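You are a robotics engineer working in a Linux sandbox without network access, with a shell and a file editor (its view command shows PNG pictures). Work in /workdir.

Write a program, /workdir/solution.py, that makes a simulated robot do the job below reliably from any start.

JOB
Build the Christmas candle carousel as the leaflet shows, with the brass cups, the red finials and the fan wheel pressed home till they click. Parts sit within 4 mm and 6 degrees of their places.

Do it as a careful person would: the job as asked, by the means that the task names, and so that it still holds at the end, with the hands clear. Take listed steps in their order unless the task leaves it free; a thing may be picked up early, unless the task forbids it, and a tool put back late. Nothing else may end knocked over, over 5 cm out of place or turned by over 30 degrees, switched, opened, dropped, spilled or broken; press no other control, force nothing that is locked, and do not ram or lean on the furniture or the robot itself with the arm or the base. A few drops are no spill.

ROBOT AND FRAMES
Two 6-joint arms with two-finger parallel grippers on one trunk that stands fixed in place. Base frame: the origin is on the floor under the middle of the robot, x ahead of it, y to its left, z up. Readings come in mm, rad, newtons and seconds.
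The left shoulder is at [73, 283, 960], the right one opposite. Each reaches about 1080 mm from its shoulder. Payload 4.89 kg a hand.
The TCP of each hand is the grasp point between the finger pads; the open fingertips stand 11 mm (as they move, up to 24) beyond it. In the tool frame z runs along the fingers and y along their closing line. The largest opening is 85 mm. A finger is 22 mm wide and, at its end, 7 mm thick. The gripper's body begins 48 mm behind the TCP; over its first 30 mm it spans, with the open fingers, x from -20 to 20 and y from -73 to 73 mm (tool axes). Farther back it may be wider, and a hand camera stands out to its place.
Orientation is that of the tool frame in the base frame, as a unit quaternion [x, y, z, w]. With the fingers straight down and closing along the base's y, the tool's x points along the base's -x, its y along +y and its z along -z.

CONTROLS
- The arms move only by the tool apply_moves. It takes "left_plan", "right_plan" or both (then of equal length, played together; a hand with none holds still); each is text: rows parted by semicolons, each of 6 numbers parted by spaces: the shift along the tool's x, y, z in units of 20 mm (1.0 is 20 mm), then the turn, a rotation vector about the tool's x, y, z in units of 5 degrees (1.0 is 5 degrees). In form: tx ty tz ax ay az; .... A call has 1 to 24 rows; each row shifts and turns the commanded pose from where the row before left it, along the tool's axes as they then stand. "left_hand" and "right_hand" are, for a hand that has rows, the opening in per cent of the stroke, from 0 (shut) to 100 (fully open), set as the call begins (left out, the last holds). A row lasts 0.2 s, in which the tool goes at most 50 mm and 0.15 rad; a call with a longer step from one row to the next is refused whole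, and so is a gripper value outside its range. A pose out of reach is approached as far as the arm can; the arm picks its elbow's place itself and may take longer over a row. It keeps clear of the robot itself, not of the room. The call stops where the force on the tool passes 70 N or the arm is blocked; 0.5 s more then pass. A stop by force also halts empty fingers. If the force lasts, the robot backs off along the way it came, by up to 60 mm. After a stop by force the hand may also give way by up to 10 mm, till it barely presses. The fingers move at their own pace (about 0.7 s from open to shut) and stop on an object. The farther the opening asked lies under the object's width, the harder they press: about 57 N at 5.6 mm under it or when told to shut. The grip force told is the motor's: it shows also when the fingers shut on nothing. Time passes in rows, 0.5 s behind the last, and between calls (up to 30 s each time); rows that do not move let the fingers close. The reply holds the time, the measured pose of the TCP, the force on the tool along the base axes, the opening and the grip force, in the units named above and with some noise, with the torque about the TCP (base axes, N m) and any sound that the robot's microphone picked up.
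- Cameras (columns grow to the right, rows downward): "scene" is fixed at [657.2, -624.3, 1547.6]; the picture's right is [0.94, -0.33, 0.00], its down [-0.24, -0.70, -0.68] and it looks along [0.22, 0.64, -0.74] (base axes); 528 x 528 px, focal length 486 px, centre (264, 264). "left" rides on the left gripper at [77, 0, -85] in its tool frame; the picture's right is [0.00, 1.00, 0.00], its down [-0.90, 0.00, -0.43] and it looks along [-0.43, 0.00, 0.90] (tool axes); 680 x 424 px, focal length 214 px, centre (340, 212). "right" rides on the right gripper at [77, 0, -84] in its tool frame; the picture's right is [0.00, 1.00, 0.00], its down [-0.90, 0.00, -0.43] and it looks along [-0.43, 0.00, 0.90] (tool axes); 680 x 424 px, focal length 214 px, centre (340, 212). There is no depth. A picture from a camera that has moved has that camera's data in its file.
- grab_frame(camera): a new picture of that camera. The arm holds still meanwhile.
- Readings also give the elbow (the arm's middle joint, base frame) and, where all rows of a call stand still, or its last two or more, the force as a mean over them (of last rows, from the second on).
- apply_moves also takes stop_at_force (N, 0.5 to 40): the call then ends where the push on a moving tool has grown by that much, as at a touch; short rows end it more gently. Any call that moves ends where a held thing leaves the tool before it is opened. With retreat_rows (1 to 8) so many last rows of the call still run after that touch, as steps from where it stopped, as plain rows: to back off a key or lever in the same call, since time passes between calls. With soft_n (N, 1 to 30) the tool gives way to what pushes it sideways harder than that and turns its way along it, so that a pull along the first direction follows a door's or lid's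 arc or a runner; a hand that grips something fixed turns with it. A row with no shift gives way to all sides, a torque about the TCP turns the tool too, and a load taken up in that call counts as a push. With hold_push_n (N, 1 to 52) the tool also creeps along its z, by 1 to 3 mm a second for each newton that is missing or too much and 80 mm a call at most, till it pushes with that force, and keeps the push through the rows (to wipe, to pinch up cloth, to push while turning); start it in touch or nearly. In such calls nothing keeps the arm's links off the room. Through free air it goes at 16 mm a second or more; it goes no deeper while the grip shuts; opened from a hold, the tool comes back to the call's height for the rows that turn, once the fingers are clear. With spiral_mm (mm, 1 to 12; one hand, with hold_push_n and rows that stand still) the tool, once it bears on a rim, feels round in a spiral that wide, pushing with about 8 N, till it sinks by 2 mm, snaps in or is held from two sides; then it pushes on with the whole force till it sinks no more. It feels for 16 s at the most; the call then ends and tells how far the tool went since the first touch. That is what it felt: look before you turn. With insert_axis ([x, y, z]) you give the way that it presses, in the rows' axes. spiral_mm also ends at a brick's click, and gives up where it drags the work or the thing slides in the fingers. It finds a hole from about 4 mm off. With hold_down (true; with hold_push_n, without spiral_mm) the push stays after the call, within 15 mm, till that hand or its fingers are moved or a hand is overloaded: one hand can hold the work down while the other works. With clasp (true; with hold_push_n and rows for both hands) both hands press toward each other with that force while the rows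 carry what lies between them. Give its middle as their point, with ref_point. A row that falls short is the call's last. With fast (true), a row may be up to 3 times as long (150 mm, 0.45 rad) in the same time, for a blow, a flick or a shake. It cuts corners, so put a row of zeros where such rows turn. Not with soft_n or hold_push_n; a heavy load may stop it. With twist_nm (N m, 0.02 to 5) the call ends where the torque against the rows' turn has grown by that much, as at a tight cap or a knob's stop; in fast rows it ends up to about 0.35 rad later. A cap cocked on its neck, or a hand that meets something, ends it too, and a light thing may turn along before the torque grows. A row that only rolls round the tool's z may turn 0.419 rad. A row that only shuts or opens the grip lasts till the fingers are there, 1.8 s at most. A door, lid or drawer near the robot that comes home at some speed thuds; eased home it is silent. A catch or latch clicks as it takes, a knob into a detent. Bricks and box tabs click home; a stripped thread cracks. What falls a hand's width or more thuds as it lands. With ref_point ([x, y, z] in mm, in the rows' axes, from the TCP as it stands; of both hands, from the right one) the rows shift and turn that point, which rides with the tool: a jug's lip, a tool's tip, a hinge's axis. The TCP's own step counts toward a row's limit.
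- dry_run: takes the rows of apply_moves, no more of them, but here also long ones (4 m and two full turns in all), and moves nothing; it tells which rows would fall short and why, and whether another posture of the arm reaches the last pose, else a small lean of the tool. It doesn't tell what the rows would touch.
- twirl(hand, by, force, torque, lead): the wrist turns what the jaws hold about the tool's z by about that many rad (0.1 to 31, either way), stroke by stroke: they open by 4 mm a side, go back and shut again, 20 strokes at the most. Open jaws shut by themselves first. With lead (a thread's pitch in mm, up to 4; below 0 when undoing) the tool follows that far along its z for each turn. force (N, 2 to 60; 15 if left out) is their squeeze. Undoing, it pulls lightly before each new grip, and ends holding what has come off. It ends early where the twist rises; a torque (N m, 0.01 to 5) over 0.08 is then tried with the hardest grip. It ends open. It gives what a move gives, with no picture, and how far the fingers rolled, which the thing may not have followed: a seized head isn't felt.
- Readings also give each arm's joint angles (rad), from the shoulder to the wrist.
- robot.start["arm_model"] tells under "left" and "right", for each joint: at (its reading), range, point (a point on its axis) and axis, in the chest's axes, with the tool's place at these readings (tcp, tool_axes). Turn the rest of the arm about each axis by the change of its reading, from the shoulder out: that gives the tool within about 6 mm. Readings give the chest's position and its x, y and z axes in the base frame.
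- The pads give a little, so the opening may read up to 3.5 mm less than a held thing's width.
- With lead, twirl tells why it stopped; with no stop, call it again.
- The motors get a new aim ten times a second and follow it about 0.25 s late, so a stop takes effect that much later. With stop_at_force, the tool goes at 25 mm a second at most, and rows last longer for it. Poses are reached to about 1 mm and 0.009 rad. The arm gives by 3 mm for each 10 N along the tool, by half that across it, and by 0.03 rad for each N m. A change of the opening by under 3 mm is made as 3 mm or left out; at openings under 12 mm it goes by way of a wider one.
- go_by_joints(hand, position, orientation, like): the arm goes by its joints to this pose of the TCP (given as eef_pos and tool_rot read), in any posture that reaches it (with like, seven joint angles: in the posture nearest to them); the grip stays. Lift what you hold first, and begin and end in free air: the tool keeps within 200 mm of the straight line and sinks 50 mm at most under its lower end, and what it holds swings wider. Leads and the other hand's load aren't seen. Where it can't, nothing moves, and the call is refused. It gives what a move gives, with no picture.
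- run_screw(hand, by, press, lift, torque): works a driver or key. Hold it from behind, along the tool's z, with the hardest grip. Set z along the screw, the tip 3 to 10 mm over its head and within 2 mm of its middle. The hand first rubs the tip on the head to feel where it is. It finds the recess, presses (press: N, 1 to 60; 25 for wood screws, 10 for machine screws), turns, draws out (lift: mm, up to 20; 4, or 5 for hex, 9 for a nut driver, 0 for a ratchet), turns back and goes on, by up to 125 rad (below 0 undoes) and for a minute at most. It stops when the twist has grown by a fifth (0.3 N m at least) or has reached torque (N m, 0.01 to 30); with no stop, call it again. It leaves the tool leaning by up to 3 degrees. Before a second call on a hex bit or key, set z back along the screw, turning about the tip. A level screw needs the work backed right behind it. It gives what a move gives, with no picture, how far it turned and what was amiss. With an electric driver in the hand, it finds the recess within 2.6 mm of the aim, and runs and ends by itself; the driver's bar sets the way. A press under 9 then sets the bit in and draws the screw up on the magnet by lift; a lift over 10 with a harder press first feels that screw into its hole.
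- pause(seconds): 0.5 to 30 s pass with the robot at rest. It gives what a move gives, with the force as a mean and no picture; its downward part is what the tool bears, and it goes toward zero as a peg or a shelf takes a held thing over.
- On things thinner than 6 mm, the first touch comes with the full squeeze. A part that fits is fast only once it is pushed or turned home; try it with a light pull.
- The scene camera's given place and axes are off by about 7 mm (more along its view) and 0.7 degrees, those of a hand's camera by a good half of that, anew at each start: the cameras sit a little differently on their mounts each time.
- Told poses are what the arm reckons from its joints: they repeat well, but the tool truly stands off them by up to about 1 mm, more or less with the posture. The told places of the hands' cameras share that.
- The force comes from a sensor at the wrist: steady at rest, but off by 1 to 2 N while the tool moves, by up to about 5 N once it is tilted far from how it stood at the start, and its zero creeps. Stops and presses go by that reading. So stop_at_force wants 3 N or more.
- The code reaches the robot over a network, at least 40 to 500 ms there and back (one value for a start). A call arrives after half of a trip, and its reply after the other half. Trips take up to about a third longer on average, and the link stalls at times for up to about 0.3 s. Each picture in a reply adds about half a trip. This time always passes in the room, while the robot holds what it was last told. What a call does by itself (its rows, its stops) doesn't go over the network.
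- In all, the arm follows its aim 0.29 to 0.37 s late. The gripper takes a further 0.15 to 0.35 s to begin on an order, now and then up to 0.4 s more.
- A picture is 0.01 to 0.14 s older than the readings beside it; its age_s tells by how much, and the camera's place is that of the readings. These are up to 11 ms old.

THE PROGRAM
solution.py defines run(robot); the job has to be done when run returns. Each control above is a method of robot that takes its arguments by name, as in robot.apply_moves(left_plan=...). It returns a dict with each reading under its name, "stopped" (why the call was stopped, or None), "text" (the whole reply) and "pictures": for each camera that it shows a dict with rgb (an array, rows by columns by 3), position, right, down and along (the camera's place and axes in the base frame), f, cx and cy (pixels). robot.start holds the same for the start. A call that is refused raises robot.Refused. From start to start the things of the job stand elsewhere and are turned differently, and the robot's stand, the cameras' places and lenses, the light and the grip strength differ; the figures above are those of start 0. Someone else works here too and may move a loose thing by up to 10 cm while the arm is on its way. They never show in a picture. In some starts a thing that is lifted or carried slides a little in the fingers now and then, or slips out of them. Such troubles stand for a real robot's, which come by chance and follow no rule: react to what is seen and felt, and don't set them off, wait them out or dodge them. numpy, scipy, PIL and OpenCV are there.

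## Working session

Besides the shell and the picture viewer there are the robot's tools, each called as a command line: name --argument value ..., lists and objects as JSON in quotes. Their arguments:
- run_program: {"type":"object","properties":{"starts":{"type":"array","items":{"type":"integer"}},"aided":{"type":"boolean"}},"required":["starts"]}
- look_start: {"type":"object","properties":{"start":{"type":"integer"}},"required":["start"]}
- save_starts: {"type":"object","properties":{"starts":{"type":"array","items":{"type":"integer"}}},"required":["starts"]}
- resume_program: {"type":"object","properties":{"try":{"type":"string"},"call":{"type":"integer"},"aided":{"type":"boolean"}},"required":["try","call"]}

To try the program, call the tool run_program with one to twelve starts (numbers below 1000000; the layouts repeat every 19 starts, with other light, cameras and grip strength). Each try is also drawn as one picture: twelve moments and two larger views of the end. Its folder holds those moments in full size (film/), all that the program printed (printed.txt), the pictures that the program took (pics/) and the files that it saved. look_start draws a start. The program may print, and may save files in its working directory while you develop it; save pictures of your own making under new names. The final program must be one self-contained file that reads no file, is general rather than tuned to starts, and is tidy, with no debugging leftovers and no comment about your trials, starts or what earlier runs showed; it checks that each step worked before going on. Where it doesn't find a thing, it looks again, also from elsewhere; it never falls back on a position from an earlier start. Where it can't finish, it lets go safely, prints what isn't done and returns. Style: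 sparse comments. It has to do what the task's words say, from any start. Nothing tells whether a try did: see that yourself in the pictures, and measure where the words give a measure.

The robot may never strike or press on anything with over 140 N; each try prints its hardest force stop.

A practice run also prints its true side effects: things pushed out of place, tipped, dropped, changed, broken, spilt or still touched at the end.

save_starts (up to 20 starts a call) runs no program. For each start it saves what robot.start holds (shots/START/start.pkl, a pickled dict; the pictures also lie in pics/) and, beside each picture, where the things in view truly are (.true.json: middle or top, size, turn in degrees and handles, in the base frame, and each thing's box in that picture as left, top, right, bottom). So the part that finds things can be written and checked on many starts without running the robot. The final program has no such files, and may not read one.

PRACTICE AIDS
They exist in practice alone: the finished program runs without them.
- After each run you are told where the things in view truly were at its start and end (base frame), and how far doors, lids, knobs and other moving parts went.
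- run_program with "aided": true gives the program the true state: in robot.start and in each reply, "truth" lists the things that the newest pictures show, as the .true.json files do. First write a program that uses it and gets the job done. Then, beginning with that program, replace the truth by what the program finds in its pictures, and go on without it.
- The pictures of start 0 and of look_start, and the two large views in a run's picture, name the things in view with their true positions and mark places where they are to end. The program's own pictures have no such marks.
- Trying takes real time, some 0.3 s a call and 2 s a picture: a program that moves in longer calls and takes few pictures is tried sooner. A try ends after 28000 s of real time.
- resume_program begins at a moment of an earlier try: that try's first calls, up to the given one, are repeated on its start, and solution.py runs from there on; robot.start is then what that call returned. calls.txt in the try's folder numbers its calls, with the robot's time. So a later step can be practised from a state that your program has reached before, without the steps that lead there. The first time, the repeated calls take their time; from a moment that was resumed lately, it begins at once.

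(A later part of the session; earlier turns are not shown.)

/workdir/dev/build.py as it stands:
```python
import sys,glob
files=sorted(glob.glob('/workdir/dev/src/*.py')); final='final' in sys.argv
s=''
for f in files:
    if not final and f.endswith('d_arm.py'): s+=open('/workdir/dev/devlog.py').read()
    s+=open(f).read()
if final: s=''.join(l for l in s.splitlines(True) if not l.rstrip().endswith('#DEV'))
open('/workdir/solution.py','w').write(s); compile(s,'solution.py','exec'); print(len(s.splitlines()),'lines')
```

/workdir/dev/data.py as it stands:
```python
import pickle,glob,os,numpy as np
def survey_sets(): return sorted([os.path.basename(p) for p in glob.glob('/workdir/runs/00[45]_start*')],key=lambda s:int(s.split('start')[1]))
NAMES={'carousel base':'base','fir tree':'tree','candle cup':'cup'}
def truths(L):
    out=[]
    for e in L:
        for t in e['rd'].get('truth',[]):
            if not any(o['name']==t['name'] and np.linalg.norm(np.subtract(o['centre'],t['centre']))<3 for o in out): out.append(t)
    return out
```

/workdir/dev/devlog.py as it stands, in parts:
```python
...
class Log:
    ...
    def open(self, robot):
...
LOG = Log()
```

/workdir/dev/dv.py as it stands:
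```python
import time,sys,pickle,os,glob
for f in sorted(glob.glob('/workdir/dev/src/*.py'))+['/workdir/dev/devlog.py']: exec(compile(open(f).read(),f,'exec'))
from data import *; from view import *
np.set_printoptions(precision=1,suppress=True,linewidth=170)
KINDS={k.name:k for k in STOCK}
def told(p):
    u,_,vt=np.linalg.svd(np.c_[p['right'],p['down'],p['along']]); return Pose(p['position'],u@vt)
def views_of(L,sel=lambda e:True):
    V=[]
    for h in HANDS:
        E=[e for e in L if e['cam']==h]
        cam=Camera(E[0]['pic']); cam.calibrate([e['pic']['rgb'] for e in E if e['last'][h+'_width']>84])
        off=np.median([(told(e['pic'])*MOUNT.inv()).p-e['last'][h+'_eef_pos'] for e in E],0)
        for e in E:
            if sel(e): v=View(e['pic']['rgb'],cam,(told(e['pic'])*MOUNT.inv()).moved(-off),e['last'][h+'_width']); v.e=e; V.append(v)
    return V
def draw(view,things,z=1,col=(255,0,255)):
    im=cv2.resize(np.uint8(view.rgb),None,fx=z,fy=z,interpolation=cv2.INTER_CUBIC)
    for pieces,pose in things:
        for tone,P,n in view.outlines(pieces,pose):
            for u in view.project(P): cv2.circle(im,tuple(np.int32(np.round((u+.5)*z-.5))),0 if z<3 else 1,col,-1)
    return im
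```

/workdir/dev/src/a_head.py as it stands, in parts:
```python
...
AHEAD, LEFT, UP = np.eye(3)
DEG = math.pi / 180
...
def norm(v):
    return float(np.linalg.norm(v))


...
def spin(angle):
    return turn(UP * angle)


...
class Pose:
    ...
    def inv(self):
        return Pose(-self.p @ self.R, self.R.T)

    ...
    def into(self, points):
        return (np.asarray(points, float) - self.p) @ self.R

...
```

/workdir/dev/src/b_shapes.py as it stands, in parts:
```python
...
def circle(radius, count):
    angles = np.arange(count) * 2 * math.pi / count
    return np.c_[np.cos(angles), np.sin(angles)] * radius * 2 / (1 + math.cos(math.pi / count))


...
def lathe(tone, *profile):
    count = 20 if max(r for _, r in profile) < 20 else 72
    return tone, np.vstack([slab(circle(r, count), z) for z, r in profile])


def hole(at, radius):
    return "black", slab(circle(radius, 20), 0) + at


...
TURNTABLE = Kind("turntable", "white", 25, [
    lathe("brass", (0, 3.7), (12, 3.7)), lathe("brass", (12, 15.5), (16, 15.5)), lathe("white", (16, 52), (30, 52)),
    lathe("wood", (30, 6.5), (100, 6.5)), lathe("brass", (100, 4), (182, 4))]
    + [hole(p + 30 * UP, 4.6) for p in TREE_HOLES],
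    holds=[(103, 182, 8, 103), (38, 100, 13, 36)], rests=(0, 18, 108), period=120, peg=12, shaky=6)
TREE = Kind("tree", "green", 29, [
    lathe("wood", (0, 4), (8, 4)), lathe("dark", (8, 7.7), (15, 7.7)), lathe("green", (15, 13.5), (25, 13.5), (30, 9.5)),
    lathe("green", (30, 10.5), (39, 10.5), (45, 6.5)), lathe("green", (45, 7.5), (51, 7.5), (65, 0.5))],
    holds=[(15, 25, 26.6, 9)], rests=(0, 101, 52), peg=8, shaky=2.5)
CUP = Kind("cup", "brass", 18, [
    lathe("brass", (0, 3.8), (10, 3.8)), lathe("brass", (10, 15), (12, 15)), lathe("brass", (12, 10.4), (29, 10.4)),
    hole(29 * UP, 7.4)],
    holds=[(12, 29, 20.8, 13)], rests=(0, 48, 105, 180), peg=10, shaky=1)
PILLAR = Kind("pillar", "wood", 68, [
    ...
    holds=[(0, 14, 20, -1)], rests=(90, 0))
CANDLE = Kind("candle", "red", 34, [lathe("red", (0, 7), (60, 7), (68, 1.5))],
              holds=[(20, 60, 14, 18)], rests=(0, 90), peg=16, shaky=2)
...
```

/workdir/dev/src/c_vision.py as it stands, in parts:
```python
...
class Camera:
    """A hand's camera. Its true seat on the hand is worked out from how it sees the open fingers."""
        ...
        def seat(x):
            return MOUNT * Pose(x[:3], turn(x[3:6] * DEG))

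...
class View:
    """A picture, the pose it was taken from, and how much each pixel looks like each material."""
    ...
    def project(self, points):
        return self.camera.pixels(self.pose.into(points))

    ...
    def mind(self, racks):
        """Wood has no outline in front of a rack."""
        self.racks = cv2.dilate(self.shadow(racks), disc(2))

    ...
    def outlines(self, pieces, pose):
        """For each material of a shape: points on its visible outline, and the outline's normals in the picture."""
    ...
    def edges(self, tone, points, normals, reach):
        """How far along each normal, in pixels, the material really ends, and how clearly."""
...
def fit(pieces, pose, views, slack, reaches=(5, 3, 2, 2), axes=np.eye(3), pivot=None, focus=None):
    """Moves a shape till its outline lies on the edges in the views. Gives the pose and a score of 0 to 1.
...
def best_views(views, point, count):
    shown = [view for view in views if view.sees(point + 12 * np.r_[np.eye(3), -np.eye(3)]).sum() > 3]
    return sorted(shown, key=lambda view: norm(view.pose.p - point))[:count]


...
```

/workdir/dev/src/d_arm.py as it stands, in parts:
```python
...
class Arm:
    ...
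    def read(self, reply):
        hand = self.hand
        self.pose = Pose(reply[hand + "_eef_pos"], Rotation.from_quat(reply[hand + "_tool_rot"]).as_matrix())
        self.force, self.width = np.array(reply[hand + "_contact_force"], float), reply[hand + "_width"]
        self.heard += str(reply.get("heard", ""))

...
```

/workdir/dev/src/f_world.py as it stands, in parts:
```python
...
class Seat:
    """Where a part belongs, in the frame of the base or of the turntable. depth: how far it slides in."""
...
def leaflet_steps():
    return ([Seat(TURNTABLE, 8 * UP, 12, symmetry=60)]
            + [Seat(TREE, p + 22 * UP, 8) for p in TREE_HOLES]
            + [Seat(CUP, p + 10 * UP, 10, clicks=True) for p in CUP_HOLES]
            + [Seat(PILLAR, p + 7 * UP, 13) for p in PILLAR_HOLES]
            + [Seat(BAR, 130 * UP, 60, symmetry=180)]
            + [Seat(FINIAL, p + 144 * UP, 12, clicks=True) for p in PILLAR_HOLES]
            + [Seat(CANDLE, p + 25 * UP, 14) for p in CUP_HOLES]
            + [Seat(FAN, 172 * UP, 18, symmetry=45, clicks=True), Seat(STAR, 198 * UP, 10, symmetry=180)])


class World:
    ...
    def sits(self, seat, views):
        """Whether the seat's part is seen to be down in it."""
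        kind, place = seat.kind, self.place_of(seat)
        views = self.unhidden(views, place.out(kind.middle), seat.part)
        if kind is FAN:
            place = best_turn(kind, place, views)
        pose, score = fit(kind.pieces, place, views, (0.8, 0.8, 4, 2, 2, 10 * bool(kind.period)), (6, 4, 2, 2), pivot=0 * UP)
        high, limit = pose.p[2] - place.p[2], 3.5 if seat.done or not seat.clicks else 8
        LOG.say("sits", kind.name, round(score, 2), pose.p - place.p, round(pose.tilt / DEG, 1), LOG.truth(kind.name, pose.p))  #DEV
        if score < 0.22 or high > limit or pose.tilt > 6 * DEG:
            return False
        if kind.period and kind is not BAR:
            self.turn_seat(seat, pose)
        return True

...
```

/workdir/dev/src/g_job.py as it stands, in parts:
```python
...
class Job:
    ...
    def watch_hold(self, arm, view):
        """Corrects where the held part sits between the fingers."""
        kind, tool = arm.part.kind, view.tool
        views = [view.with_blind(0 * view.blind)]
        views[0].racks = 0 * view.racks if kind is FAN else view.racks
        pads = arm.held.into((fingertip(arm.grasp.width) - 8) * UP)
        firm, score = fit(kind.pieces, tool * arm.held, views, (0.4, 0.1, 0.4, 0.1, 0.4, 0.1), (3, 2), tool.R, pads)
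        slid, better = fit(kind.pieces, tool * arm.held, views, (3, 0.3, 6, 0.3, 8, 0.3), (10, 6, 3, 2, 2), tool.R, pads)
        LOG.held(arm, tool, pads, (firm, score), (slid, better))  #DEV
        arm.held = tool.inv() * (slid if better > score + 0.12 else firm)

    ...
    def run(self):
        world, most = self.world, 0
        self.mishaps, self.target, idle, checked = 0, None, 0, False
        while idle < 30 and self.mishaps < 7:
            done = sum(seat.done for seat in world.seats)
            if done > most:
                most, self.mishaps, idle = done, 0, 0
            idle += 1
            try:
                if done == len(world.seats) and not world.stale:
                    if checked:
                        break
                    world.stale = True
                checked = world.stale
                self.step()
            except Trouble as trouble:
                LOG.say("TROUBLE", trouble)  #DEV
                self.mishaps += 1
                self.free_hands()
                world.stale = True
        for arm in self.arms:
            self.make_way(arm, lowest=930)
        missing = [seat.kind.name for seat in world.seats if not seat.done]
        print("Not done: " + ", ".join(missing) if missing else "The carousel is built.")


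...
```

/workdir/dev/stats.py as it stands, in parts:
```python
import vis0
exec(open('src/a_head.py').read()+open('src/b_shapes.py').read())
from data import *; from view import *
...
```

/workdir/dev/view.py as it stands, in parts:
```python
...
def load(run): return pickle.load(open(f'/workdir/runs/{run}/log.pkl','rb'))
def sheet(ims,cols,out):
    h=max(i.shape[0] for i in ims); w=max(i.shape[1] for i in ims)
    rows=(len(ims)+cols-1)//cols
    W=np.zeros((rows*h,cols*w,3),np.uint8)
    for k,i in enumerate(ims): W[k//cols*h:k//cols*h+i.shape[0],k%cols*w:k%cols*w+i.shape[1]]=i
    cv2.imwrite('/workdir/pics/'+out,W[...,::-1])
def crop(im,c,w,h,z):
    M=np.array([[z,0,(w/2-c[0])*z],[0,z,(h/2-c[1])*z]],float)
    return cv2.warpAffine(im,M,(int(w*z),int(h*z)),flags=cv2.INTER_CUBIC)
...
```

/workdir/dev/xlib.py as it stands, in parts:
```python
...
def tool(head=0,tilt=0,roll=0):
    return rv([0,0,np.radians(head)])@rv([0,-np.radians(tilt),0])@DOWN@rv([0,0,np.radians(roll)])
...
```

```bash
cd /workdir/runs; grep -E "picked|held|TROUBLE" 010_start4/log.txt | cut -c1-170 | head -50; ls 010_start4/pics | head -5; cat 010_start4/pics/$(ls 010_start4/pics | grep json | tail -1) | head -c 1500
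```

```text
41 94 picked tree left lean 10 w 26.8 err [-0.1 -0.   0.1]
42 94 held tree 0.36 [-0.  -0.1  0.5] -0.1 0.53 [-8.5 -0.1 15.8] -1.5 at [666.   70.1 772.8] 0 | true [666.  70. 773.] y-63 t0
46 101 held tree 0.49 [-0.3 -0.  -0.6] 0.0 0.61 [ 2.5  0.4 -9.3] 6.5 at [663.3 -95.3 783.1] 1 | true [654. -90. 797.] y-82 t1
57 121 picked cross bar left lean 0 w 26.0 err [-0.   0.  -0.4]
58 121 held cross bar 0.80 [ 0.1 -0.   0. ] -0.1 0.81 [ 0.1 -0.1  0.1] -0.2 at [689.6  49.7 746.2] 0 | true [690.  50. 747.] y-90 t0
63 132 held cross bar 0.76 [ 0.6  0.  -0.2] -0.1 0.77 [ 0.8  0.  -0.3] -0.3 at [800.5 609.2 770.5] 0 | true [800. 609. 771.] y29 t0
86 184 picked turntable right lean 10 w 8.0 err [ 0.8 -0.   0.7]
87 184 held turntable 0.78 [-0.2  0.   0. ] -0.1 0.79 [-1.6  0.   0.5] 0.5 at [ 922.6 -325.   828.5] 0 | true [ 923. -324.  831.] y111 t0
91 192 held turntable 0.75 [-0.1 -0.  -0.1] 0.0 0.75 [ 1.5 -0.   0.1] -0.8 at [781.8  60.2 877.9] 0 | true [781.  60. 880.] y151 t0
93 194 held turntable 0.74 [-0.1 -0.  -0.1] 0.1 0.74 [1.4 0.  0.3] -0.7 at [779.5  59.7 861.4] 0 | true [779.  60. 863.] y151 t0
109 228 picked tree left lean 20 w 26.0 err [ 0.4 -0.  -0.5]
110 228 held tree 0.47 [ 0.  -0.1  0. ] -0.1 0.52 [-8.5 -0.1 14.6] -0.9 at [770.  464.3 772.5] 0 | true [770. 464. 773.] y129 t0
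114 237 held tree 0.26 [-0.2 -0.   0.1] -0.2 0.34 [-15.    0.2  25.7] -1.0 at [746.7  57.8 836.1] 0 | true [747.  58. 836.] y93 t0
116 239 held tree 0.28 [-0.1  0.   0.1] -0.3 0.35 [-14.2   0.1  24.5] -2.7 at [746.3  58.9 820.9] 0 | true [746.  58. 821.] y94 t0
132 274 picked tree right lean 20 w 26.5 err [0.6 0.  0.3]
133 274 held tree 0.35 [-0.1  0.   0.1] -0.2 0.46 [-12.   -0.3  22.9] -3.3 at [653.3 -89.5 771.6] 0 | true [653. -89. 773.] y-82 t1
138 285 held tree 0.63 [-0.2  0.   0.2] -0.1 0.64 [-0.8  0.   0.8] -0.4 at [800.1  30.9 836.9] 0 | true [800.  31. 838.] y22 t0
140 287 held tree 0.66 [-0.2  0.   0.2] -0.1 0.68 [-0.7  0.   0.8] -0.6 at [799.2  30.3 820.6] 0 | true [800.  30. 822.] y22 t0
156 322 picked tree left lean 30 w 26.8 err [-0.9 -0.  -0.4]
157 322 held tree 0.46 [-0.5  0.  -0.2] -0.2 0.49 [-1. -0. -0.] -3.0 at [600.9 367.2 772.1] 0 | true [601. 367. 773.] y67 t0
162 333 held tree 0.62 [-0.1 -0.   0.1] -0.1 0.66 [-0.5 -0.1  0.3] -2.5 at [795.3  91.1 835.3] 0 | true [795.  91. 835.] y-36 t0
164 335 held tree 0.67 [-0.2 -0.   0. ] -0.2 0.69 [-0.4 -0.1  0.1] -2.6 at [797.1  90.6 820.4] 0 | true [797.  91. 820.] y-38 t0
180 371 picked cup right lean 0 w 20.8 err [-0.5 -0.   0.2]
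181 371 held cup 0.51 [-0.2  0.   0.3] -0.2 0.64 [-4.1 -0.1  5.4] -6.0 at [853.5 -70.1 752.8] 0 | true [853. -70. 755.] y108 t0
185 378 held cup 0.55 [-0.  0.  0.] 0.1 0.55 [-2.2  0.3  2.6] 3.5 at [712.9   8.2 799.4] 0 | true [708.   6. 807.] y128 t6
187 380 held cup 0.53 [0.  0.  0.2] 0.1 0.56 [-2.7  0.3  3.3] 4.2 at [716.1  11.1 784.3] 0 | true [711.   9. 792.] y127 t6
205 411 picked cup right lean 0 w 20.8 err [ 0.4 -0.   0.4]
206 411 held cup 0.58 [-0.4  0.   0.1] -0.2 0.71 [-3.8 -0.1  4.5] -5.2 at [ 788.5 -418.3  753.7] 1 
210 421 held cup 0.61 [0.1 0.  0.2] 0.0 0.61 [-0.9  0.1  1.7] -0.2 at [712.5 106.2 800.6] 0 | true [711.   9. 765.] y128 t0
212 423 held cup 0.61 [-0.1  0.   0.2] -0.0 0.64 [-2.   0.1  3.1] -0.7 at [710.  102.8 784.6] 0 | true [711.   9. 765.] y128 t0
238 474 TROUBLE no good grip on the cup
279 562 TROUBLE no good grip on the cup
320 651 TROUBLE no good grip on the cup
361 740 TROUBLE no good grip on the cup
402 828 TROUBLE no good grip on the cup
443 917 TROUBLE no good grip on the cup
484 1006 TROUBLE no good grip on the cup
000_left.json
000_left.png
000_right.json
000_right.png
000_scene.json
{"position": [662.8, 166.2, 890.6], "right": [0.8355, 0.5494, -0.0032], "down": [0.4972, -0.7535, 0.4301], "along": [0.234, -0.3609, -0.9027], "f": 213.7, "cx": 340.0, "cy": 212.0, "age_s": 0.03}
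```

```bash
cd /workdir/dev; cat > lk.py <<'E'
from dv import *
def looks(run):
    out=[]
    with open(f'/workdir/runs/{run}/looks.pkl','rb') as f:
        while True:
            try: out.append(pickle.load(f))
            except EOFError: break
    for r in out: r['run']=run
    return out
def rgb_of(r): return cv2.imread(f"/workdir/runs/{r['run']}/pics/{r['call']:03d}_{r['hand']}.png")[...,::-1].copy()
def view_of(r,L=None):
    rgb=rgb_of(r); cam=Camera(dict(f=r['f'],cx=r['cx'],cy=r['cy'],rgb=rgb))
    last=[q for q in (L or [r]) if q['hand']==r['hand']][-1]
    cam.seat=Pose(*last['seat']); cam.table_colour=r['colour']
    v=View(rgb,cam,Pose(*r['tool']),r['width']); v.mind(r['racks']); v.r=r; return v
def true_of(r,name,p):
    T=[t for t in r['truth'] if LOG.NAMES.get(t['name'],t['name'])==name]
    return min(T,key=lambda t:norm(np.array(t['centre'])-p)) if T else None
def zoom(v,c,w,z,things=()):
    u=v.project(np.array([c],float))[0]; im=crop(np.uint8(v.rgb),u,w,w,z)
    for (pieces,p),col in zip(things,((255,0,255),(0,255,255),(255,255,0))):
        for tone,P,n in v.outlines(pieces,p):
            for q in v.project(P): cv2.circle(im,tuple(np.int32((q-u+w/2)*z)),1,col,-1)
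    return im
E
cat > t12.py <<'E'
from lk import *
ims=[]
for run,calls in (('010_start4',(42,110,114,138,181,185,206,210)),):
    L=looks(run)
    for i,r in enumerate(L):
        if r['call'] in calls:
            v=view_of(r,L); v.blind[:]=0; k=KINDS[r['held'][0]]; p=v.tool*Pose(*r['held'][1:])
            ims.append(lab(zoom(v,p.out(k.middle),120,3,[(k.pieces,p)]),r['call']))
sheet(ims,4,'a.png')
print(L[40]['truth'][0])
E
python3 t12.py
```

```text
[ WARN:0@1.344] global loadsave.cpp:275 findDecoder imread_('/workdir/runs/010_start4/pics/042_left.png'): can't open/read file: check file path/integrity
Traceback (most recent call last):
  File "/workdir/dev/t12.py", line 7, in <module>
    v=view_of(r,L); v.blind[:]=0; k=KINDS[r['held'][0]]; p=v.tool*Pose(*r['held'][1:])
  File "/workdir/dev/lk.py", line 12, in view_of
    rgb=rgb_of(r); cam=Camera(dict(f=r['f'],cx=r['cx'],cy=r['cy'],rgb=rgb))
  File "/workdir/dev/lk.py", line 10, in rgb_of
    def rgb_of(r): return cv2.imread(f"/workdir/runs/{r['run']}/pics/{r['call']:03d}_{r['hand']}.png")[...,::-1].copy()
                          ~~~~~~~~~~~~~~~~~~~~~~~~~~~~~~~~~~~~~~~~~~~~~~~~~~~~~~~~~~~~~~~~~~~~~~~~~~~~^^^^^^^^^^
TypeError: 'NoneType' object is not subscriptable
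```

View /workdir/pics/a.png

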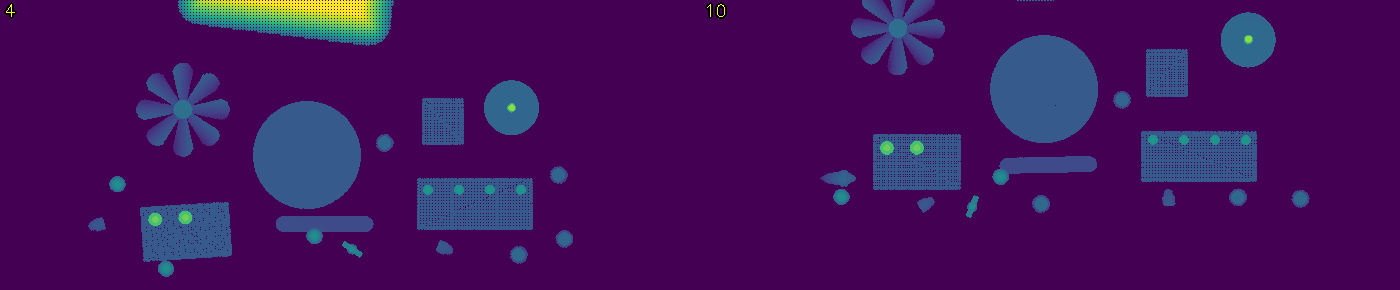

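```bash
cd /workdir/runs; ls 010_start4/pics | grep png | tr '\n' ' ' | cut -c1-1500; echo; ls 010_start4/pics | wc -l; ls -la 010_start4; ls 010_start2/pics | wc -l; head -8 010_start4/calls.txt | cut -c1-200; sed -n 40,44p 010_start4/calls.txt | cut -c1-200
```

```text
000_left.png 000_right.png 000_scene.png 005_left.png 007_left.png 010_left.png 012_left.png 015_left.png 017_left.png 020_left.png 025_right.png 028_right.png 030_right.png 033_right.png 035_right.png 038_right.png 040_right.png 047_left.png 050_left.png 053_left.png 058_left.png 065_left.png 068_left.png 070_left.png 074_left.png 080_left.png 086_left.png 093_right.png 100_right.png 104_right.png 106_right.png 109_right.png 114_right.png 116_right.png 124_right.png 130_left.png 132_left.png 136_left.png 140_left.png 143_left.png 149_left.png 156_right.png 158_right.png 162_right.png 167_right.png 170_right.png 177_right.png 183_left.png 185_left.png 188_left.png 194_left.png 196_left.png 203_left.png 210_right.png 212_right.png 215_right.png 219_right.png 222_right.png 233_right.png 237_right.png 239_right.png 242_right.png 246_right.png 248_right.png 264_right.png 271_left.png 273_left.png 280_left.png 282_left.png 284_left.png 286_left.png 288_left.png 290_left.png 293_left.png 297_right.png 299_right.png 301_right.png 303_right.png 305_right.png 307_right.png 310_right.png 315_left.png 318_left.png 324_left.png 326_left.png 328_left.png 330_left.png 332_left.png 335_left.png 337_left.png 341_right.png 343_right.png 345_right.png 347_right.png 349_right.png 351_right.png 353_right.png 359_left.png 361_left.png 367_left.png 369_left.png 371_left.png 374_left.png 376_left.png 378_left.png 380_left.png 384_right.png 386_right.png 388_right.png 390_right.png 392_right.png 394

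326
total 2400
drwxr-xr-x  4 agent agent    4096 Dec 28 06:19 .
drwxr-xr-x 30 agent agent    4096 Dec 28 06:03 ..
-rw-r--r--  1 agent agent   11355 Jan  1  1970 calls.txt
drwxr-xr-x  2 agent agent    4096 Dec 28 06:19 film
-rw-r--r--  1 agent agent 1240675 Jan  1  1970 film.png
-rw-r--r--  1 agent agent   21017 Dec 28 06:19 log.txt
-rw-r--r--  1 agent agent 1011764 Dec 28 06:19 looks.pkl
-rw-r--r--  1 agent agent   31429 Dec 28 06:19 moves.txt
drwxr-xr-x  2 agent agent   12288 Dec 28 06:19 pics
-rw-r--r--  1 agent agent     368 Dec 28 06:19 printed.txt
-rw-r--r--  1 agent agent   88270 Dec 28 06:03 solution.py
820
1 1.1 s apply_moves
2 4.8 s apply_moves
3 8.5 s apply_moves
4 8.8 s grab_frame
5 11.4 s apply_moves
6 11.7 s grab_frame
7 14.2 s apply_moves
8 14.5 s grab_frame
40 92.5 s apply_moves
41 94.5 s apply_moves
42 94.7 s grab_frame
43 96.4 s apply_moves
44 97.7 s apply_moves
```

```bash
cd /workdir/dev; python3 - <<'E'
s=open('lk.py').read()
s=s.replace("    for r in out: r['run']=run\n","    F=sorted([f for f in glob.glob(f'/workdir/runs/{run}/pics/*.png') if not os.path.basename(f).startswith('000')],key=lambda f:int(os.path.basename(f).split('_')[0]))\n    if len(F)!=len(out): print('pics',len(F),'records',len(out))\n    for r,f in zip(out,F): r['run']=run; r['file']=f\n")
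s=s.replace("""cv2.imread(f"/workdir/runs/{r['run']}/pics/{r['call']:03d}_{r['hand']}.png")""","cv2.imread(r['file'])")
open('lk.py','w').write(s)
E
python3 t12.py
```

```text
{'name': 'carousel base', 'centre': [780.0, 60.0, 750.0], 'size': [210.0, 210.0, 20.0], 'yaw': -88.0, 'tilt': 0, 'foot_top_z': [740.0, 760.0]}
```

View /workdir/pics/a.png

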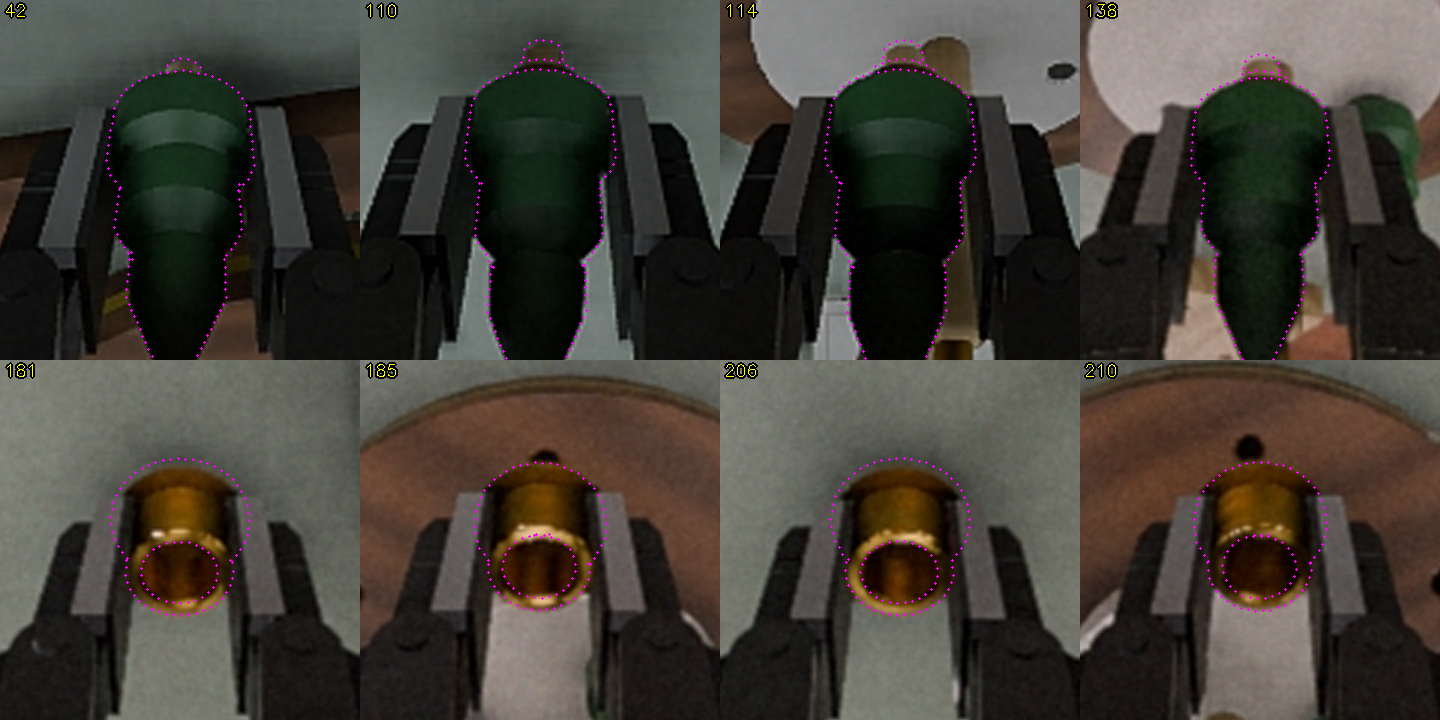

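```bash
cd /workdir/dev; cat > slips.py <<'E'
from lk import *
for run in sys.argv[1:]:
    L=looks(run); ref=None; n=0; pr=None
    for r in L:
        if not r['held']: ref=None; continue
        k=KINDS[r['held'][0]]; tool=Pose(*r['tool']); p=tool*Pose(*r['held'][1:])
        t=true_of(r,k.name,p.out(k.height/2*UP))
        if not t or norm(t['centre']-p.out(k.height/2*UP))>40: continue
        c=tool.into(t['centre'])
        if ref is None: ref=(c,t['tilt'],r['call']); n+=1; continue
        if norm(c-ref[0])>1.8: print(run,r['call'],k.name,'slip in tool',c-ref[0],'base',tool.R@(c-ref[0]),'tilt',t['tilt'],'believed %.0f'%(p.tilt/DEG),'w',r['width'])
    print(run,n,'holds')
E
python3 slips.py 010_start2 010_start3 010_start4; grep -E "TROUBLE|sits (cup|pillar)|gone|pressed|heard" ../runs/010_start2/log.txt | cut -c1-150 | head -70
```

```text
010_start2 273 tree slip in tool [-1.6 -1.2  1. ] base [-2.1 -0.6 -0.4] tilt 1 believed 0 w 25.9
010_start2 275 tree slip in tool [-1.4 -1.2  1.3] base [-2.1 -0.4 -0.8] tilt 1 believed 0 w 25.9
010_start2 281 tree slip in tool [-1.8 -1.   1.2] base [-2.2 -0.8 -0.6] tilt 0 believed 0 w 25.9
010_start2 968 pillar slip in tool [ 0.3 -2.2  0.3] base [-1.7 -1.3 -0.3] tilt 1 believed 0 w 20.9
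010_start2 970 pillar slip in tool [ 0.4 -2.3  0. ] base [-1.9 -1.4 -0. ] tilt 1 believed 0 w 20.9
010_start2 11 holds
010_start3 7 holds
010_start4 7 holds
117 218 TROUBLE the tree does not go in
175 331 TROUBLE the tree does not go in
367 626 TROUBLE the cup does not go in
427 731 pressed cup 'snap' F [-1.4 -1.4 29.3] high -2.1
433 737 sits cup 0.64 [ 0.4 -0.3  0.5] 4.2 
458 784 pressed cup 'snap' F [-5.1  2.  33.3] high -7.3
463 790 sits cup 0.79 [-0.2  0.3 -2.4] 3.4 | true [660.  76. 765.] y45 t0
530 877 pressed cup 'snap' F [-2.8 -1.4 39.3] high -4.3
536 883 sits cup 0.71 [ 0.7 -1.   0.6] 4.0 
557 913 pressed cup '' F [-6.6 -1.4 63.6] high 2.2
563 920 sits cup 0.68 [-2.9 -0.6  1.3] 6.0 
574 946 TROUBLE no good grip on the cup
605 994 sits cup 0.53 [-0.   0.2  0.1] 0.6 | true [659.  76. 765.] y45 t0
605 994 sits cup 0.48 [ 0.1 -0.   0.5] 1.0 | true [659.  76. 765.] y45 t0
605 994 sits cup 0.11 [ 1.6  0.7 -0.5] 3.9 
605 994 sits cup 0.43 [0.1 0.4 0.9] 0.9 
683 1102 TROUBLE the cup does not go in
723 1160 sits cup 0.53 [ 1.  -0.1 -0.6] 1.6 | true [659.  76. 765.] y45 t0
723 1160 sits cup 0.47 [-0.2  0.2 -0. ] 0.9 | true [659.  76. 765.] y45 t0
723 1160 sits cup 0.52 [ 0.6 -0.3  0.6] 1.9 
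733 1193 TROUBLE no good grip on the cup
764 1238 sits cup 0.45 [ 0.6  0.3 -0.1] 1.0 | true [659.  76. 765.] y45 t0
764 1238 sits cup 0.47 [0.  0.  0.1] 0.7 | true [659.  76. 765.] y45 t0
764 1238 sits cup 0.44 [0.  0.2 0.6] 0.6 
769 1264 gone cup [822.4 251.6 758.2]
769 1264 TROUBLE the cup is not where it was
800 1309 sits cup 0.5 [ 0.3 -0.7 -0.5] 1.4 | true [659.  76. 765.] y45 t0
800 1309 sits cup 0.46 [-0.1  0.2  0.3] 0.8 | true [659.  76. 765.] y45 t0
800 1309 sits cup 0.5 [ 0.4  0.1 -0.7] 0.6 
843 1391 pressed cup '' F [-6.6  2.6 66. ] high 3.1
849 1398 sits cup 0.55 [-2.5  1.4 -2.7] 5.2 
860 1424 TROUBLE no good grip on the cup
893 1477 sits cup 0.48 [ 0.3 -0.1 -0.8] 1.2 | true [659.  76. 765.] y45 t0
893 1477 sits cup 0.48 [ 0.1  0.1 -0.4] 0.5 | true [659.  76. 765.] y45 t0
893 1477 sits cup 0.17 [-1.   0.9  4. ] 3.0 
893 1477 sits cup 0.46 [ 0.3 -0.3 -0.4] 1.5 
916 1530 pressed cup '' F [-13.8  -0.1  61.8] high -10.3
922 1537 sits cup 0.21 [-2.   0.7  3. ] 2.6 
922 1537 TROUBLE the cup may not be seated
955 1590 sits cup 0.46 [-0.1 -0.4  0. ] 1.5 | true [660.  75. 765.] y45 t0
955 1590 sits cup 0.43 [ 0.6 -0.5  0.1] 1.0 | true [660.  75. 765.] y45 t0
955 1590 sits cup 0.23 [-1.   0.3  1.1] 3.3 
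955 1590 sits cup 0.48 [ 0.1  1.  -0.3] 1.1 
976 1638 sits pillar 0.83 [0.5 0.1 4.8] 1.7 | true [698. -65. 822.] y-179 t0
976 1638 TROUBLE the pillar may not be seated
1007 1686 sits cup 0.51 [ 0.4  0.4 -0.1] 1.2 | true [660.  75. 765.] y45 t0
1007 1686 sits cup 0.49 [ 0.1 -0.1 -0.9] 1.0 | true [660.  75. 765.] y45 t0
1007 1686 sits cup 0.27 [-2.1  1.1 -0.7] 4.5 
1007 1686 sits cup 0.47 [0.2 0.1 0. ] 0.4 
1007 1686 sits pillar 0.66 [ 0.3  0.3 -0. ] 0.3 | true [698. -65. 822.] y-179 t0
1031 1733 sits pillar 0.82 [-0.2  0.4  3.9] 1.0 | true [734.  91. 822.] y-126 t0
1031 1733 TROUBLE the pillar may not be seated
1062 1779 sits cup 0.5 [ 0.5 -0.2 -0.6] 1.2 | true [660.  75. 765.] y45 t0
1062 1779 sits cup 0.49 [-0.   0.5  0.3] 1.0 | true [660.  75. 765.] y45 t0
1062 1779 sits cup 0.21 [-1.7  0.3  3.5] 5.2 
1062 1779 sits cup 0.48 [ 0.2  0.1 -0.4] 0.6 
1062 1779 sits pillar 0.77 [-0.  -0.1 -0.3] 0.3 | true [734.  91. 822.] y-126 t0
1062 1779 sits pillar 0.68 [ 0.1  0.3 -0.1] 0.2 | true [698. -65. 822.] y-179 t0
1062 1779 TROUBLE no cup is found
1094 1840 sits cup 0.47 [0.1 0.3 0.6] 1.1 | true [660.  75. 765.] y45 t0
1094 1840 sits cup 0.49 [ 0.2 -0.1  0.3] 1.2 | true [660.  75. 765.] y45 t0
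1094 1840 sits cup 0.46 [ 0.1 -0.1  1.2] 2.7 
1094 1840 sits pillar 0.73 [ 0.3 -0.1 -0.5] 0.1 | true [734.  91. 822.] y-126 t0
1094 1840 sits pillar 0.65 [ 0.1  0.4 -0.2] 0.2 | true [698. -65. 822.] y-179 t0
1094 1840 TROUBLE no cup is found
1126 1902 sits cup 0.47 [0.3 0.5 0.2] 0.6 | true [660.  75. 765.] y45 t0
1126 1902 sits cup 0.49 [0.2 0.2 0. ] 1.0 | true [660.  75. 765.] y45 t0
1126 1902 sits cup 0.46 [ 0.4 -0.4  0.9] 1.4 
1126 1902 sits pillar 0.72 [0.4 0.  0. ] 0.2 | true [734.  91. 822.] y-126 t0
1126 1902 sits pillar 0.66 [0.1 0.5 0.2] 0.5 | true [698. -65. 822.] y-179 t0
```

```bash
cd /workdir/dev; cat > shape.py <<'E'
from lk import *
import collections
names=sys.argv[1].split(','); runs=sys.argv[2:]
acc=collections.defaultdict(list)
for run in runs:
    L=looks(run); first=[r for r in L if r['parts']][0]
    Ls=[r for r in L if not r['held'] and r['colour'] is not None]
    for name,p,R,seated in first['parts']:
        if name not in names: continue
        k=KINDS[name]; pose=Pose(p,R); t=true_of(first,name,pose.out(k.middle))
        if pose.tilt>0.1: continue
        rs=[r for r in Ls if any(n==name and norm(q-p)<1.5 for n,q,_,_ in r['parts']) and norm(r['tool'][0]-p)<330]
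        rs=sorted(rs,key=lambda r:norm(r['tool'][0]-p))[:10]
        V=[view_of(r,L) for r in rs]; V=best_views(V,pose.out(k.middle),10)
        if len(V)<3: continue
        z={'turntable':740 if p[2]<741.5 else 746,'candle':744,'pillar':747}.get(name,740)
        pose=Pose([p[0],p[1],z-0.7],spin(pose.yaw))
        pose,s=fit(k.pieces,pose,V,(2,2,0.01,0.01,0.01,1),(3,2,2))
        rings=np.unique(np.round(np.c_[np.hypot(*k.corners[:,:2].T),k.corners[:,2]],1),axis=0)
        for v in V:
            if norm(v.pose.p-p)>330: continue
            for tone,P,n in v.outlines(k.pieces,pose):
                off,cl=v.edges(tone,P,n,2.5); ins=v.pose.into(P); sc=v.camera.f/ins[:,2:]
                pull=(np.c_[n,-(n*ins[:,:2]/ins[:,2:]).sum(1)]*sc@v.pose.R.T)@pose.R
                q=pose.into(P); rad=np.c_[q[:,:2],0*q[:,0]]; rr=np.linalg.norm(rad,axis=1); rad/=rr[:,None]+1e-9
                for i in range(len(P)):
                    d=np.hypot(rings[:,0]-rr[i],rings[:,1]-q[i,2]); j=d.argmin()
                    key=(name,tone,)+((rings[j,1],rings[j,0]) if d[j]<0.4 else (round(q[i,2]/8)*8+.01,round(rr[i])))
                    if cl[i]>0.8: acc[key].append([pull[i]@rad[i],pull[i,2],off[i]])
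for key in sorted(acc,key=lambda k:(k[0],k[2])):
    A=np.array(acc[key])
    if len(A)<25: continue
    r=least_squares(lambda x:np.r_[A[:,:2]@x-A[:,2],0.5*x[1]],[0,0],loss='cauchy',f_scale=0.7)
    print(*key,len(A),'dr %.1f dz %.1f'%tuple(r.x),'lever z %.2f'%np.std(A[:,1]))
E
python3 shape.py cup,tree,turntable,pillar,candle 010_start2 010_start3 010_start4; python3 - <<'E'
import pickle
f=open('/workdir/runs/010_start4/looks.pkl','rb'); S={}
for i in range(40):
    for t in pickle.load(f)['truth']: S.setdefault(t['name'],t)
for t in S.values(): print(t)
E
```

```text
candle red 0.0 7.0 237 dr -1.1 dz 3.5 lever z 0.09
candle red 0.01 7 34 dr -0.9 dz 0.0 lever z 0.00
candle red 8.01 7 242 dr -0.5 dz 0.0 lever z 0.00
candle red 16.01 7 476 dr 0.8 dz 0.0 lever z 0.00
candle red 24.01 7 495 dr -0.2 dz 0.0 lever z 0.00
candle red 32.01 7 487 dr -0.2 dz 0.0 lever z 0.00
candle red 40.01 7 460 dr -0.2 dz 0.0 lever z 0.00
candle red 48.01 7 463 dr -0.2 dz 0.0 lever z 0.00
candle red 56.01 7 398 dr -0.2 dz 0.0 lever z 0.00
candle red 60.0 7.0 772 dr -0.0 dz -0.4 lever z 0.50
candle red 64.01 2 61 dr 0.6 dz -0.0 lever z 0.51
candle red 64.01 3 74 dr 0.4 dz -0.0 lever z 0.55
candle red 64.01 4 75 dr 0.3 dz -0.0 lever z 0.52
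candle red 64.01 5 85 dr 0.2 dz -0.0 lever z 0.57
candle red 64.01 6 88 dr -0.1 dz -0.0 lever z 0.51
candle red 64.01 7 28 dr -0.3 dz -0.0 lever z 0.61
candle red 68.0 1.5 101 dr 1.3 dz -1.0 lever z 0.77
cup brass 0.0 3.8 78 dr -0.5 dz 0.4 lever z 0.44
cup brass 8.01 15 28 dr -0.8 dz 0.0 lever z 0.00
cup brass 10.0 15.1 787 dr -0.4 dz 2.9 lever z 0.45
cup brass 12.0 15.1 440 dr -0.1 dz 1.7 lever z 0.45
cup brass 16.01 10 35 dr 0.7 dz 0.0 lever z 0.00
cup brass 24.01 10 174 dr -0.1 dz 0.0 lever z 0.00
cup brass 29.0 10.5 553 dr -0.1 dz -0.5 lever z 0.54
cup black 32.01 7 874 dr -0.1 dz -0.9 lever z 1.05
pillar wood 40.01 9 36 dr 0.0 dz 0.0 lever z 0.00
pillar wood 48.01 9 35 dr -0.0 dz 0.0 lever z 0.00
pillar wood 56.01 9 35 dr -0.1 dz 0.0 lever z 0.00
pillar wood 64.01 9 53 dr -0.1 dz 0.0 lever z 0.00
pillar wood 72.01 9 63 dr -0.1 dz 0.0 lever z 0.00
pillar wood 80.01 9 69 dr -0.1 dz 0.0 lever z 0.00
pillar wood 88.01 9 70 dr -0.2 dz 0.0 lever z 0.00
pillar wood 96.01 9 85 dr -0.2 dz 0.0 lever z 0.00
pillar wood 103.0 9.1 48 dr 0.3 dz 0.3 lever z 0.82
pillar wood 104.01 9 69 dr 0.1 dz -0.6 lever z 0.45
pillar wood 104.01 10 53 dr 0.2 dz 0.0 lever z 0.32
pillar wood 108.0 10.1 112 dr 0.2 dz -0.1 lever z 0.84
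pillar wood 116.0 10.8 84 dr 0.0 dz 0.5 lever z 1.14
pillar wood 120.01 11 81 dr -0.0 dz 0.0 lever z 0.00
pillar wood 123.0 10.8 164 dr 0.1 dz 0.1 lever z 1.21
pillar wood 136.01 4 38 dr 0.2 dz 0.0 lever z 0.00
pillar wood 144.01 4 43 dr 0.1 dz 0.0 lever z 0.00
pillar wood 149.0 3.8 51 dr -0.3 dz -1.0 lever z 0.40
tree green 15.0 13.6 379 dr -0.0 dz -0.2 lever z 0.39
tree green 16.01 14 68 dr -0.2 dz 0.0 lever z 0.00
tree green 24.01 14 66 dr -0.1 dz 0.0 lever z 0.00
tree green 25.0 13.6 188 dr -0.1 dz 0.2 lever z 0.41
tree green 32.01 11 68 dr 0.2 dz 1.1 lever z 0.10
tree green 39.0 10.6 155 dr 0.3 dz -0.3 lever z 0.36
tree green 40.01 11 39 dr 0.2 dz 0.0 lever z 0.00
tree green 48.01 8 83 dr -0.1 dz 0.0 lever z 0.00
tree green 51.0 7.5 83 dr -0.4 dz 0.0 lever z 0.27
tree green 56.01 6 39 dr -0.0 dz -0.0 lever z 0.18
tree green 56.01 5 33 dr 0.1 dz -0.0 lever z 0.15
tree green 56.01 4 30 dr 0.1 dz -0.0 lever z 0.14
tree green 64.01 2 36 dr 0.3 dz 0.0 lever z 0.15
tree green 64.01 1 25 dr 0.2 dz -0.0 lever z 0.16
turntable white 16.0 52.0 180 dr -0.1 dz 1.0 lever z 0.11
turntable white 30.0 52.0 288 dr -0.1 dz -0.7 lever z 0.18
turntable brass 100.0 4.0 26 dr -0.9 dz 1.9 lever z 0.34
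turntable brass 104.01 4 27 dr -0.2 dz 0.0 lever z 0.00
turntable brass 112.01 4 29 dr -0.3 dz 0.0 lever z 0.00
turntable brass 120.01 4 29 dr -0.3 dz 0.0 lever z 0.00
turntable brass 128.01 4 30 dr -0.3 dz 0.0 lever z 0.00
turntable brass 136.01 4 32 dr -0.2 dz 0.0 lever z 0.00
turntable brass 144.01 4 29 dr -0.2 dz 0.0 lever z 0.00
turntable brass 152.01 4 30 dr -0.2 dz 0.0 lever z 0.00
turntable brass 160.01 4 29 dr -0.3 dz 0.0 lever z 0.00
turntable brass 168.01 4 31 dr -0.3 dz 0.0 lever z 0.00
turntable brass 176.01 4 30 dr -0.3 dz 0.0 lever z 0.00
turntable brass 182.0 4.0 30 dr -0.5 dz -0.7 lever z 0.94
{'name': 'carousel base', 'centre': [828.0, 85.0, 750.0], 'size': [210.0, 210.0, 20.0], 'yaw': -88.0, 'tilt': 0, 'foot_top_z': [740.0, 760.0]}
{'name': 'turntable', 'centre': [923.0, -324.0, 831.0], 'size': [104.0, 104.0, 182.0], 'yaw': 111.0, 'tilt': 0, 'foot_top_z': [740.0, 922.0]}
{'name': 'fir tree', 'centre': [601.0, 367.0, 772.0], 'size': [27.0, 27.0, 65.0], 'yaw': 67.0, 'tilt': 0, 'foot_top_z': [740.0, 805.0]}
{'name': 'pillar', 'centre': [699.0, 388.0, 821.0], 'size': [24.0, 24.0, 149.0], 'yaw': -86.0, 'tilt': 0, 'foot_top_z': [747.0, 896.0]}
{'name': 'cross bar', 'centre': [690.0, 50.0, 747.0], 'size': [190.0, 26.0, 14.0], 'yaw': -90.0, 'tilt': 0, 'foot_top_z': [740.0, 754.0]}
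{'name': 'candle', 'centre': [759.0, -157.0, 778.0], 'size': [14.0, 14.0, 68.0], 'yaw': -90.0, 'tilt': 0, 'foot_top_z': [744.0, 812.0]}
{'name': 'star', 'centre': [640.0, -5.0, 770.0], 'size': [40.0, 15.0, 60.0], 'yaw': 54.0, 'tilt': 0, 'foot_top_z': [740.0, 800.0]}
{'name': 'finial', 'centre': [688.0, 505.0, 750.0], 'size': [20.0, 20.0, 27.0], 'yaw': 105.0, 'tilt': 90, 'foot_top_z': [740.0, 760.0]}
{'name': 'candle cup', 'centre': [629.0, -338.0, 754.0], 'size': [30.0, 30.0, 29.0], 'yaw': 12.0, 'tilt': 0, 'foot_top_z': [740.0, 769.0]}
```

```bash
cd /workdir/dev; cat > ed.py <<'E'
def sub(f,*pairs):
    p='/workdir/dev/'+('src/' if f[1]=='_' else '')+f; s=open(p).read()
    for a,b in zip(pairs[::2],pairs[1::2]):
        assert s.count(a)==1,(s.count(a),a); s=s.replace(a,b)
    open(p,'w').write(s)
E
python3 - <<'E'
from ed import sub
sub('b_shapes.py','lathe("brass", (10, 15), (12, 15)), lathe("brass", (12, 10.4), (29, 10.4)),\n    hole(29 * UP, 7.4)],\n    holds=[(12, 29, 20.8, 13)]',
 'lathe("brass", (10, 8), (12.6, 14.9), (13.7, 14.9)),\n    lathe("brass", (13, 10.4), (28.6, 10.4)), hole(28.4 * UP, 7.3)],\n    holds=[(14, 29, 20.8, 15)]',
 'lathe("white", (16, 52), (30, 52)),\n    lathe("wood", (30, 6.5), (100, 6.5)), lathe("brass", (100, 4), (182, 4))]\n    + [hole(p + 30 * UP, 4.6)',
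 'lathe("white", (16.5, 52), (28.8, 52)),\n    lathe("wood", (29, 6.5), (100, 6.5)), lathe("brass", (100, 3.8), (182, 3.8))]\n    + [hole(p + 28.8 * UP, 4.6)',
 '(60, 7), (68, 1.5))]','(60, 7), (67.5, 2.5))]')
sub('f_world.py','Seat(TREE, p + 22 * UP, 8)','Seat(TREE, p + 20.5 * UP, 8)',
 'pose, score = fit(kind.pieces, place, views, (0.8, 0.8, 4, 2, 2, 10 * bool(kind.period)), (6, 4, 2, 2), pivot=0 * UP)',
 'lean = 50 / kind.height\n        pose, score = fit(kind.pieces, place, views, (0.8, 0.8, 3, lean, lean, 10 * bool(kind.period)), (6, 4, 2, 2), pivot=0 * UP)',
 'if score < 0.22 or high > limit','if score < 0.33 or high > limit',
 '3.5 if seat.done or not seat.clicks else 8','4.5 if seat.done or not seat.clicks else 8')
sub('g_job.py','arm.held = tool.inv() * (slid if better > score + 0.12 else firm)','pass',
 'while idle < 30 and self.mishaps < 7:','while idle < 30 and self.mishaps < 4:')
E
python3 build.py
```

```text
1720 lines
```

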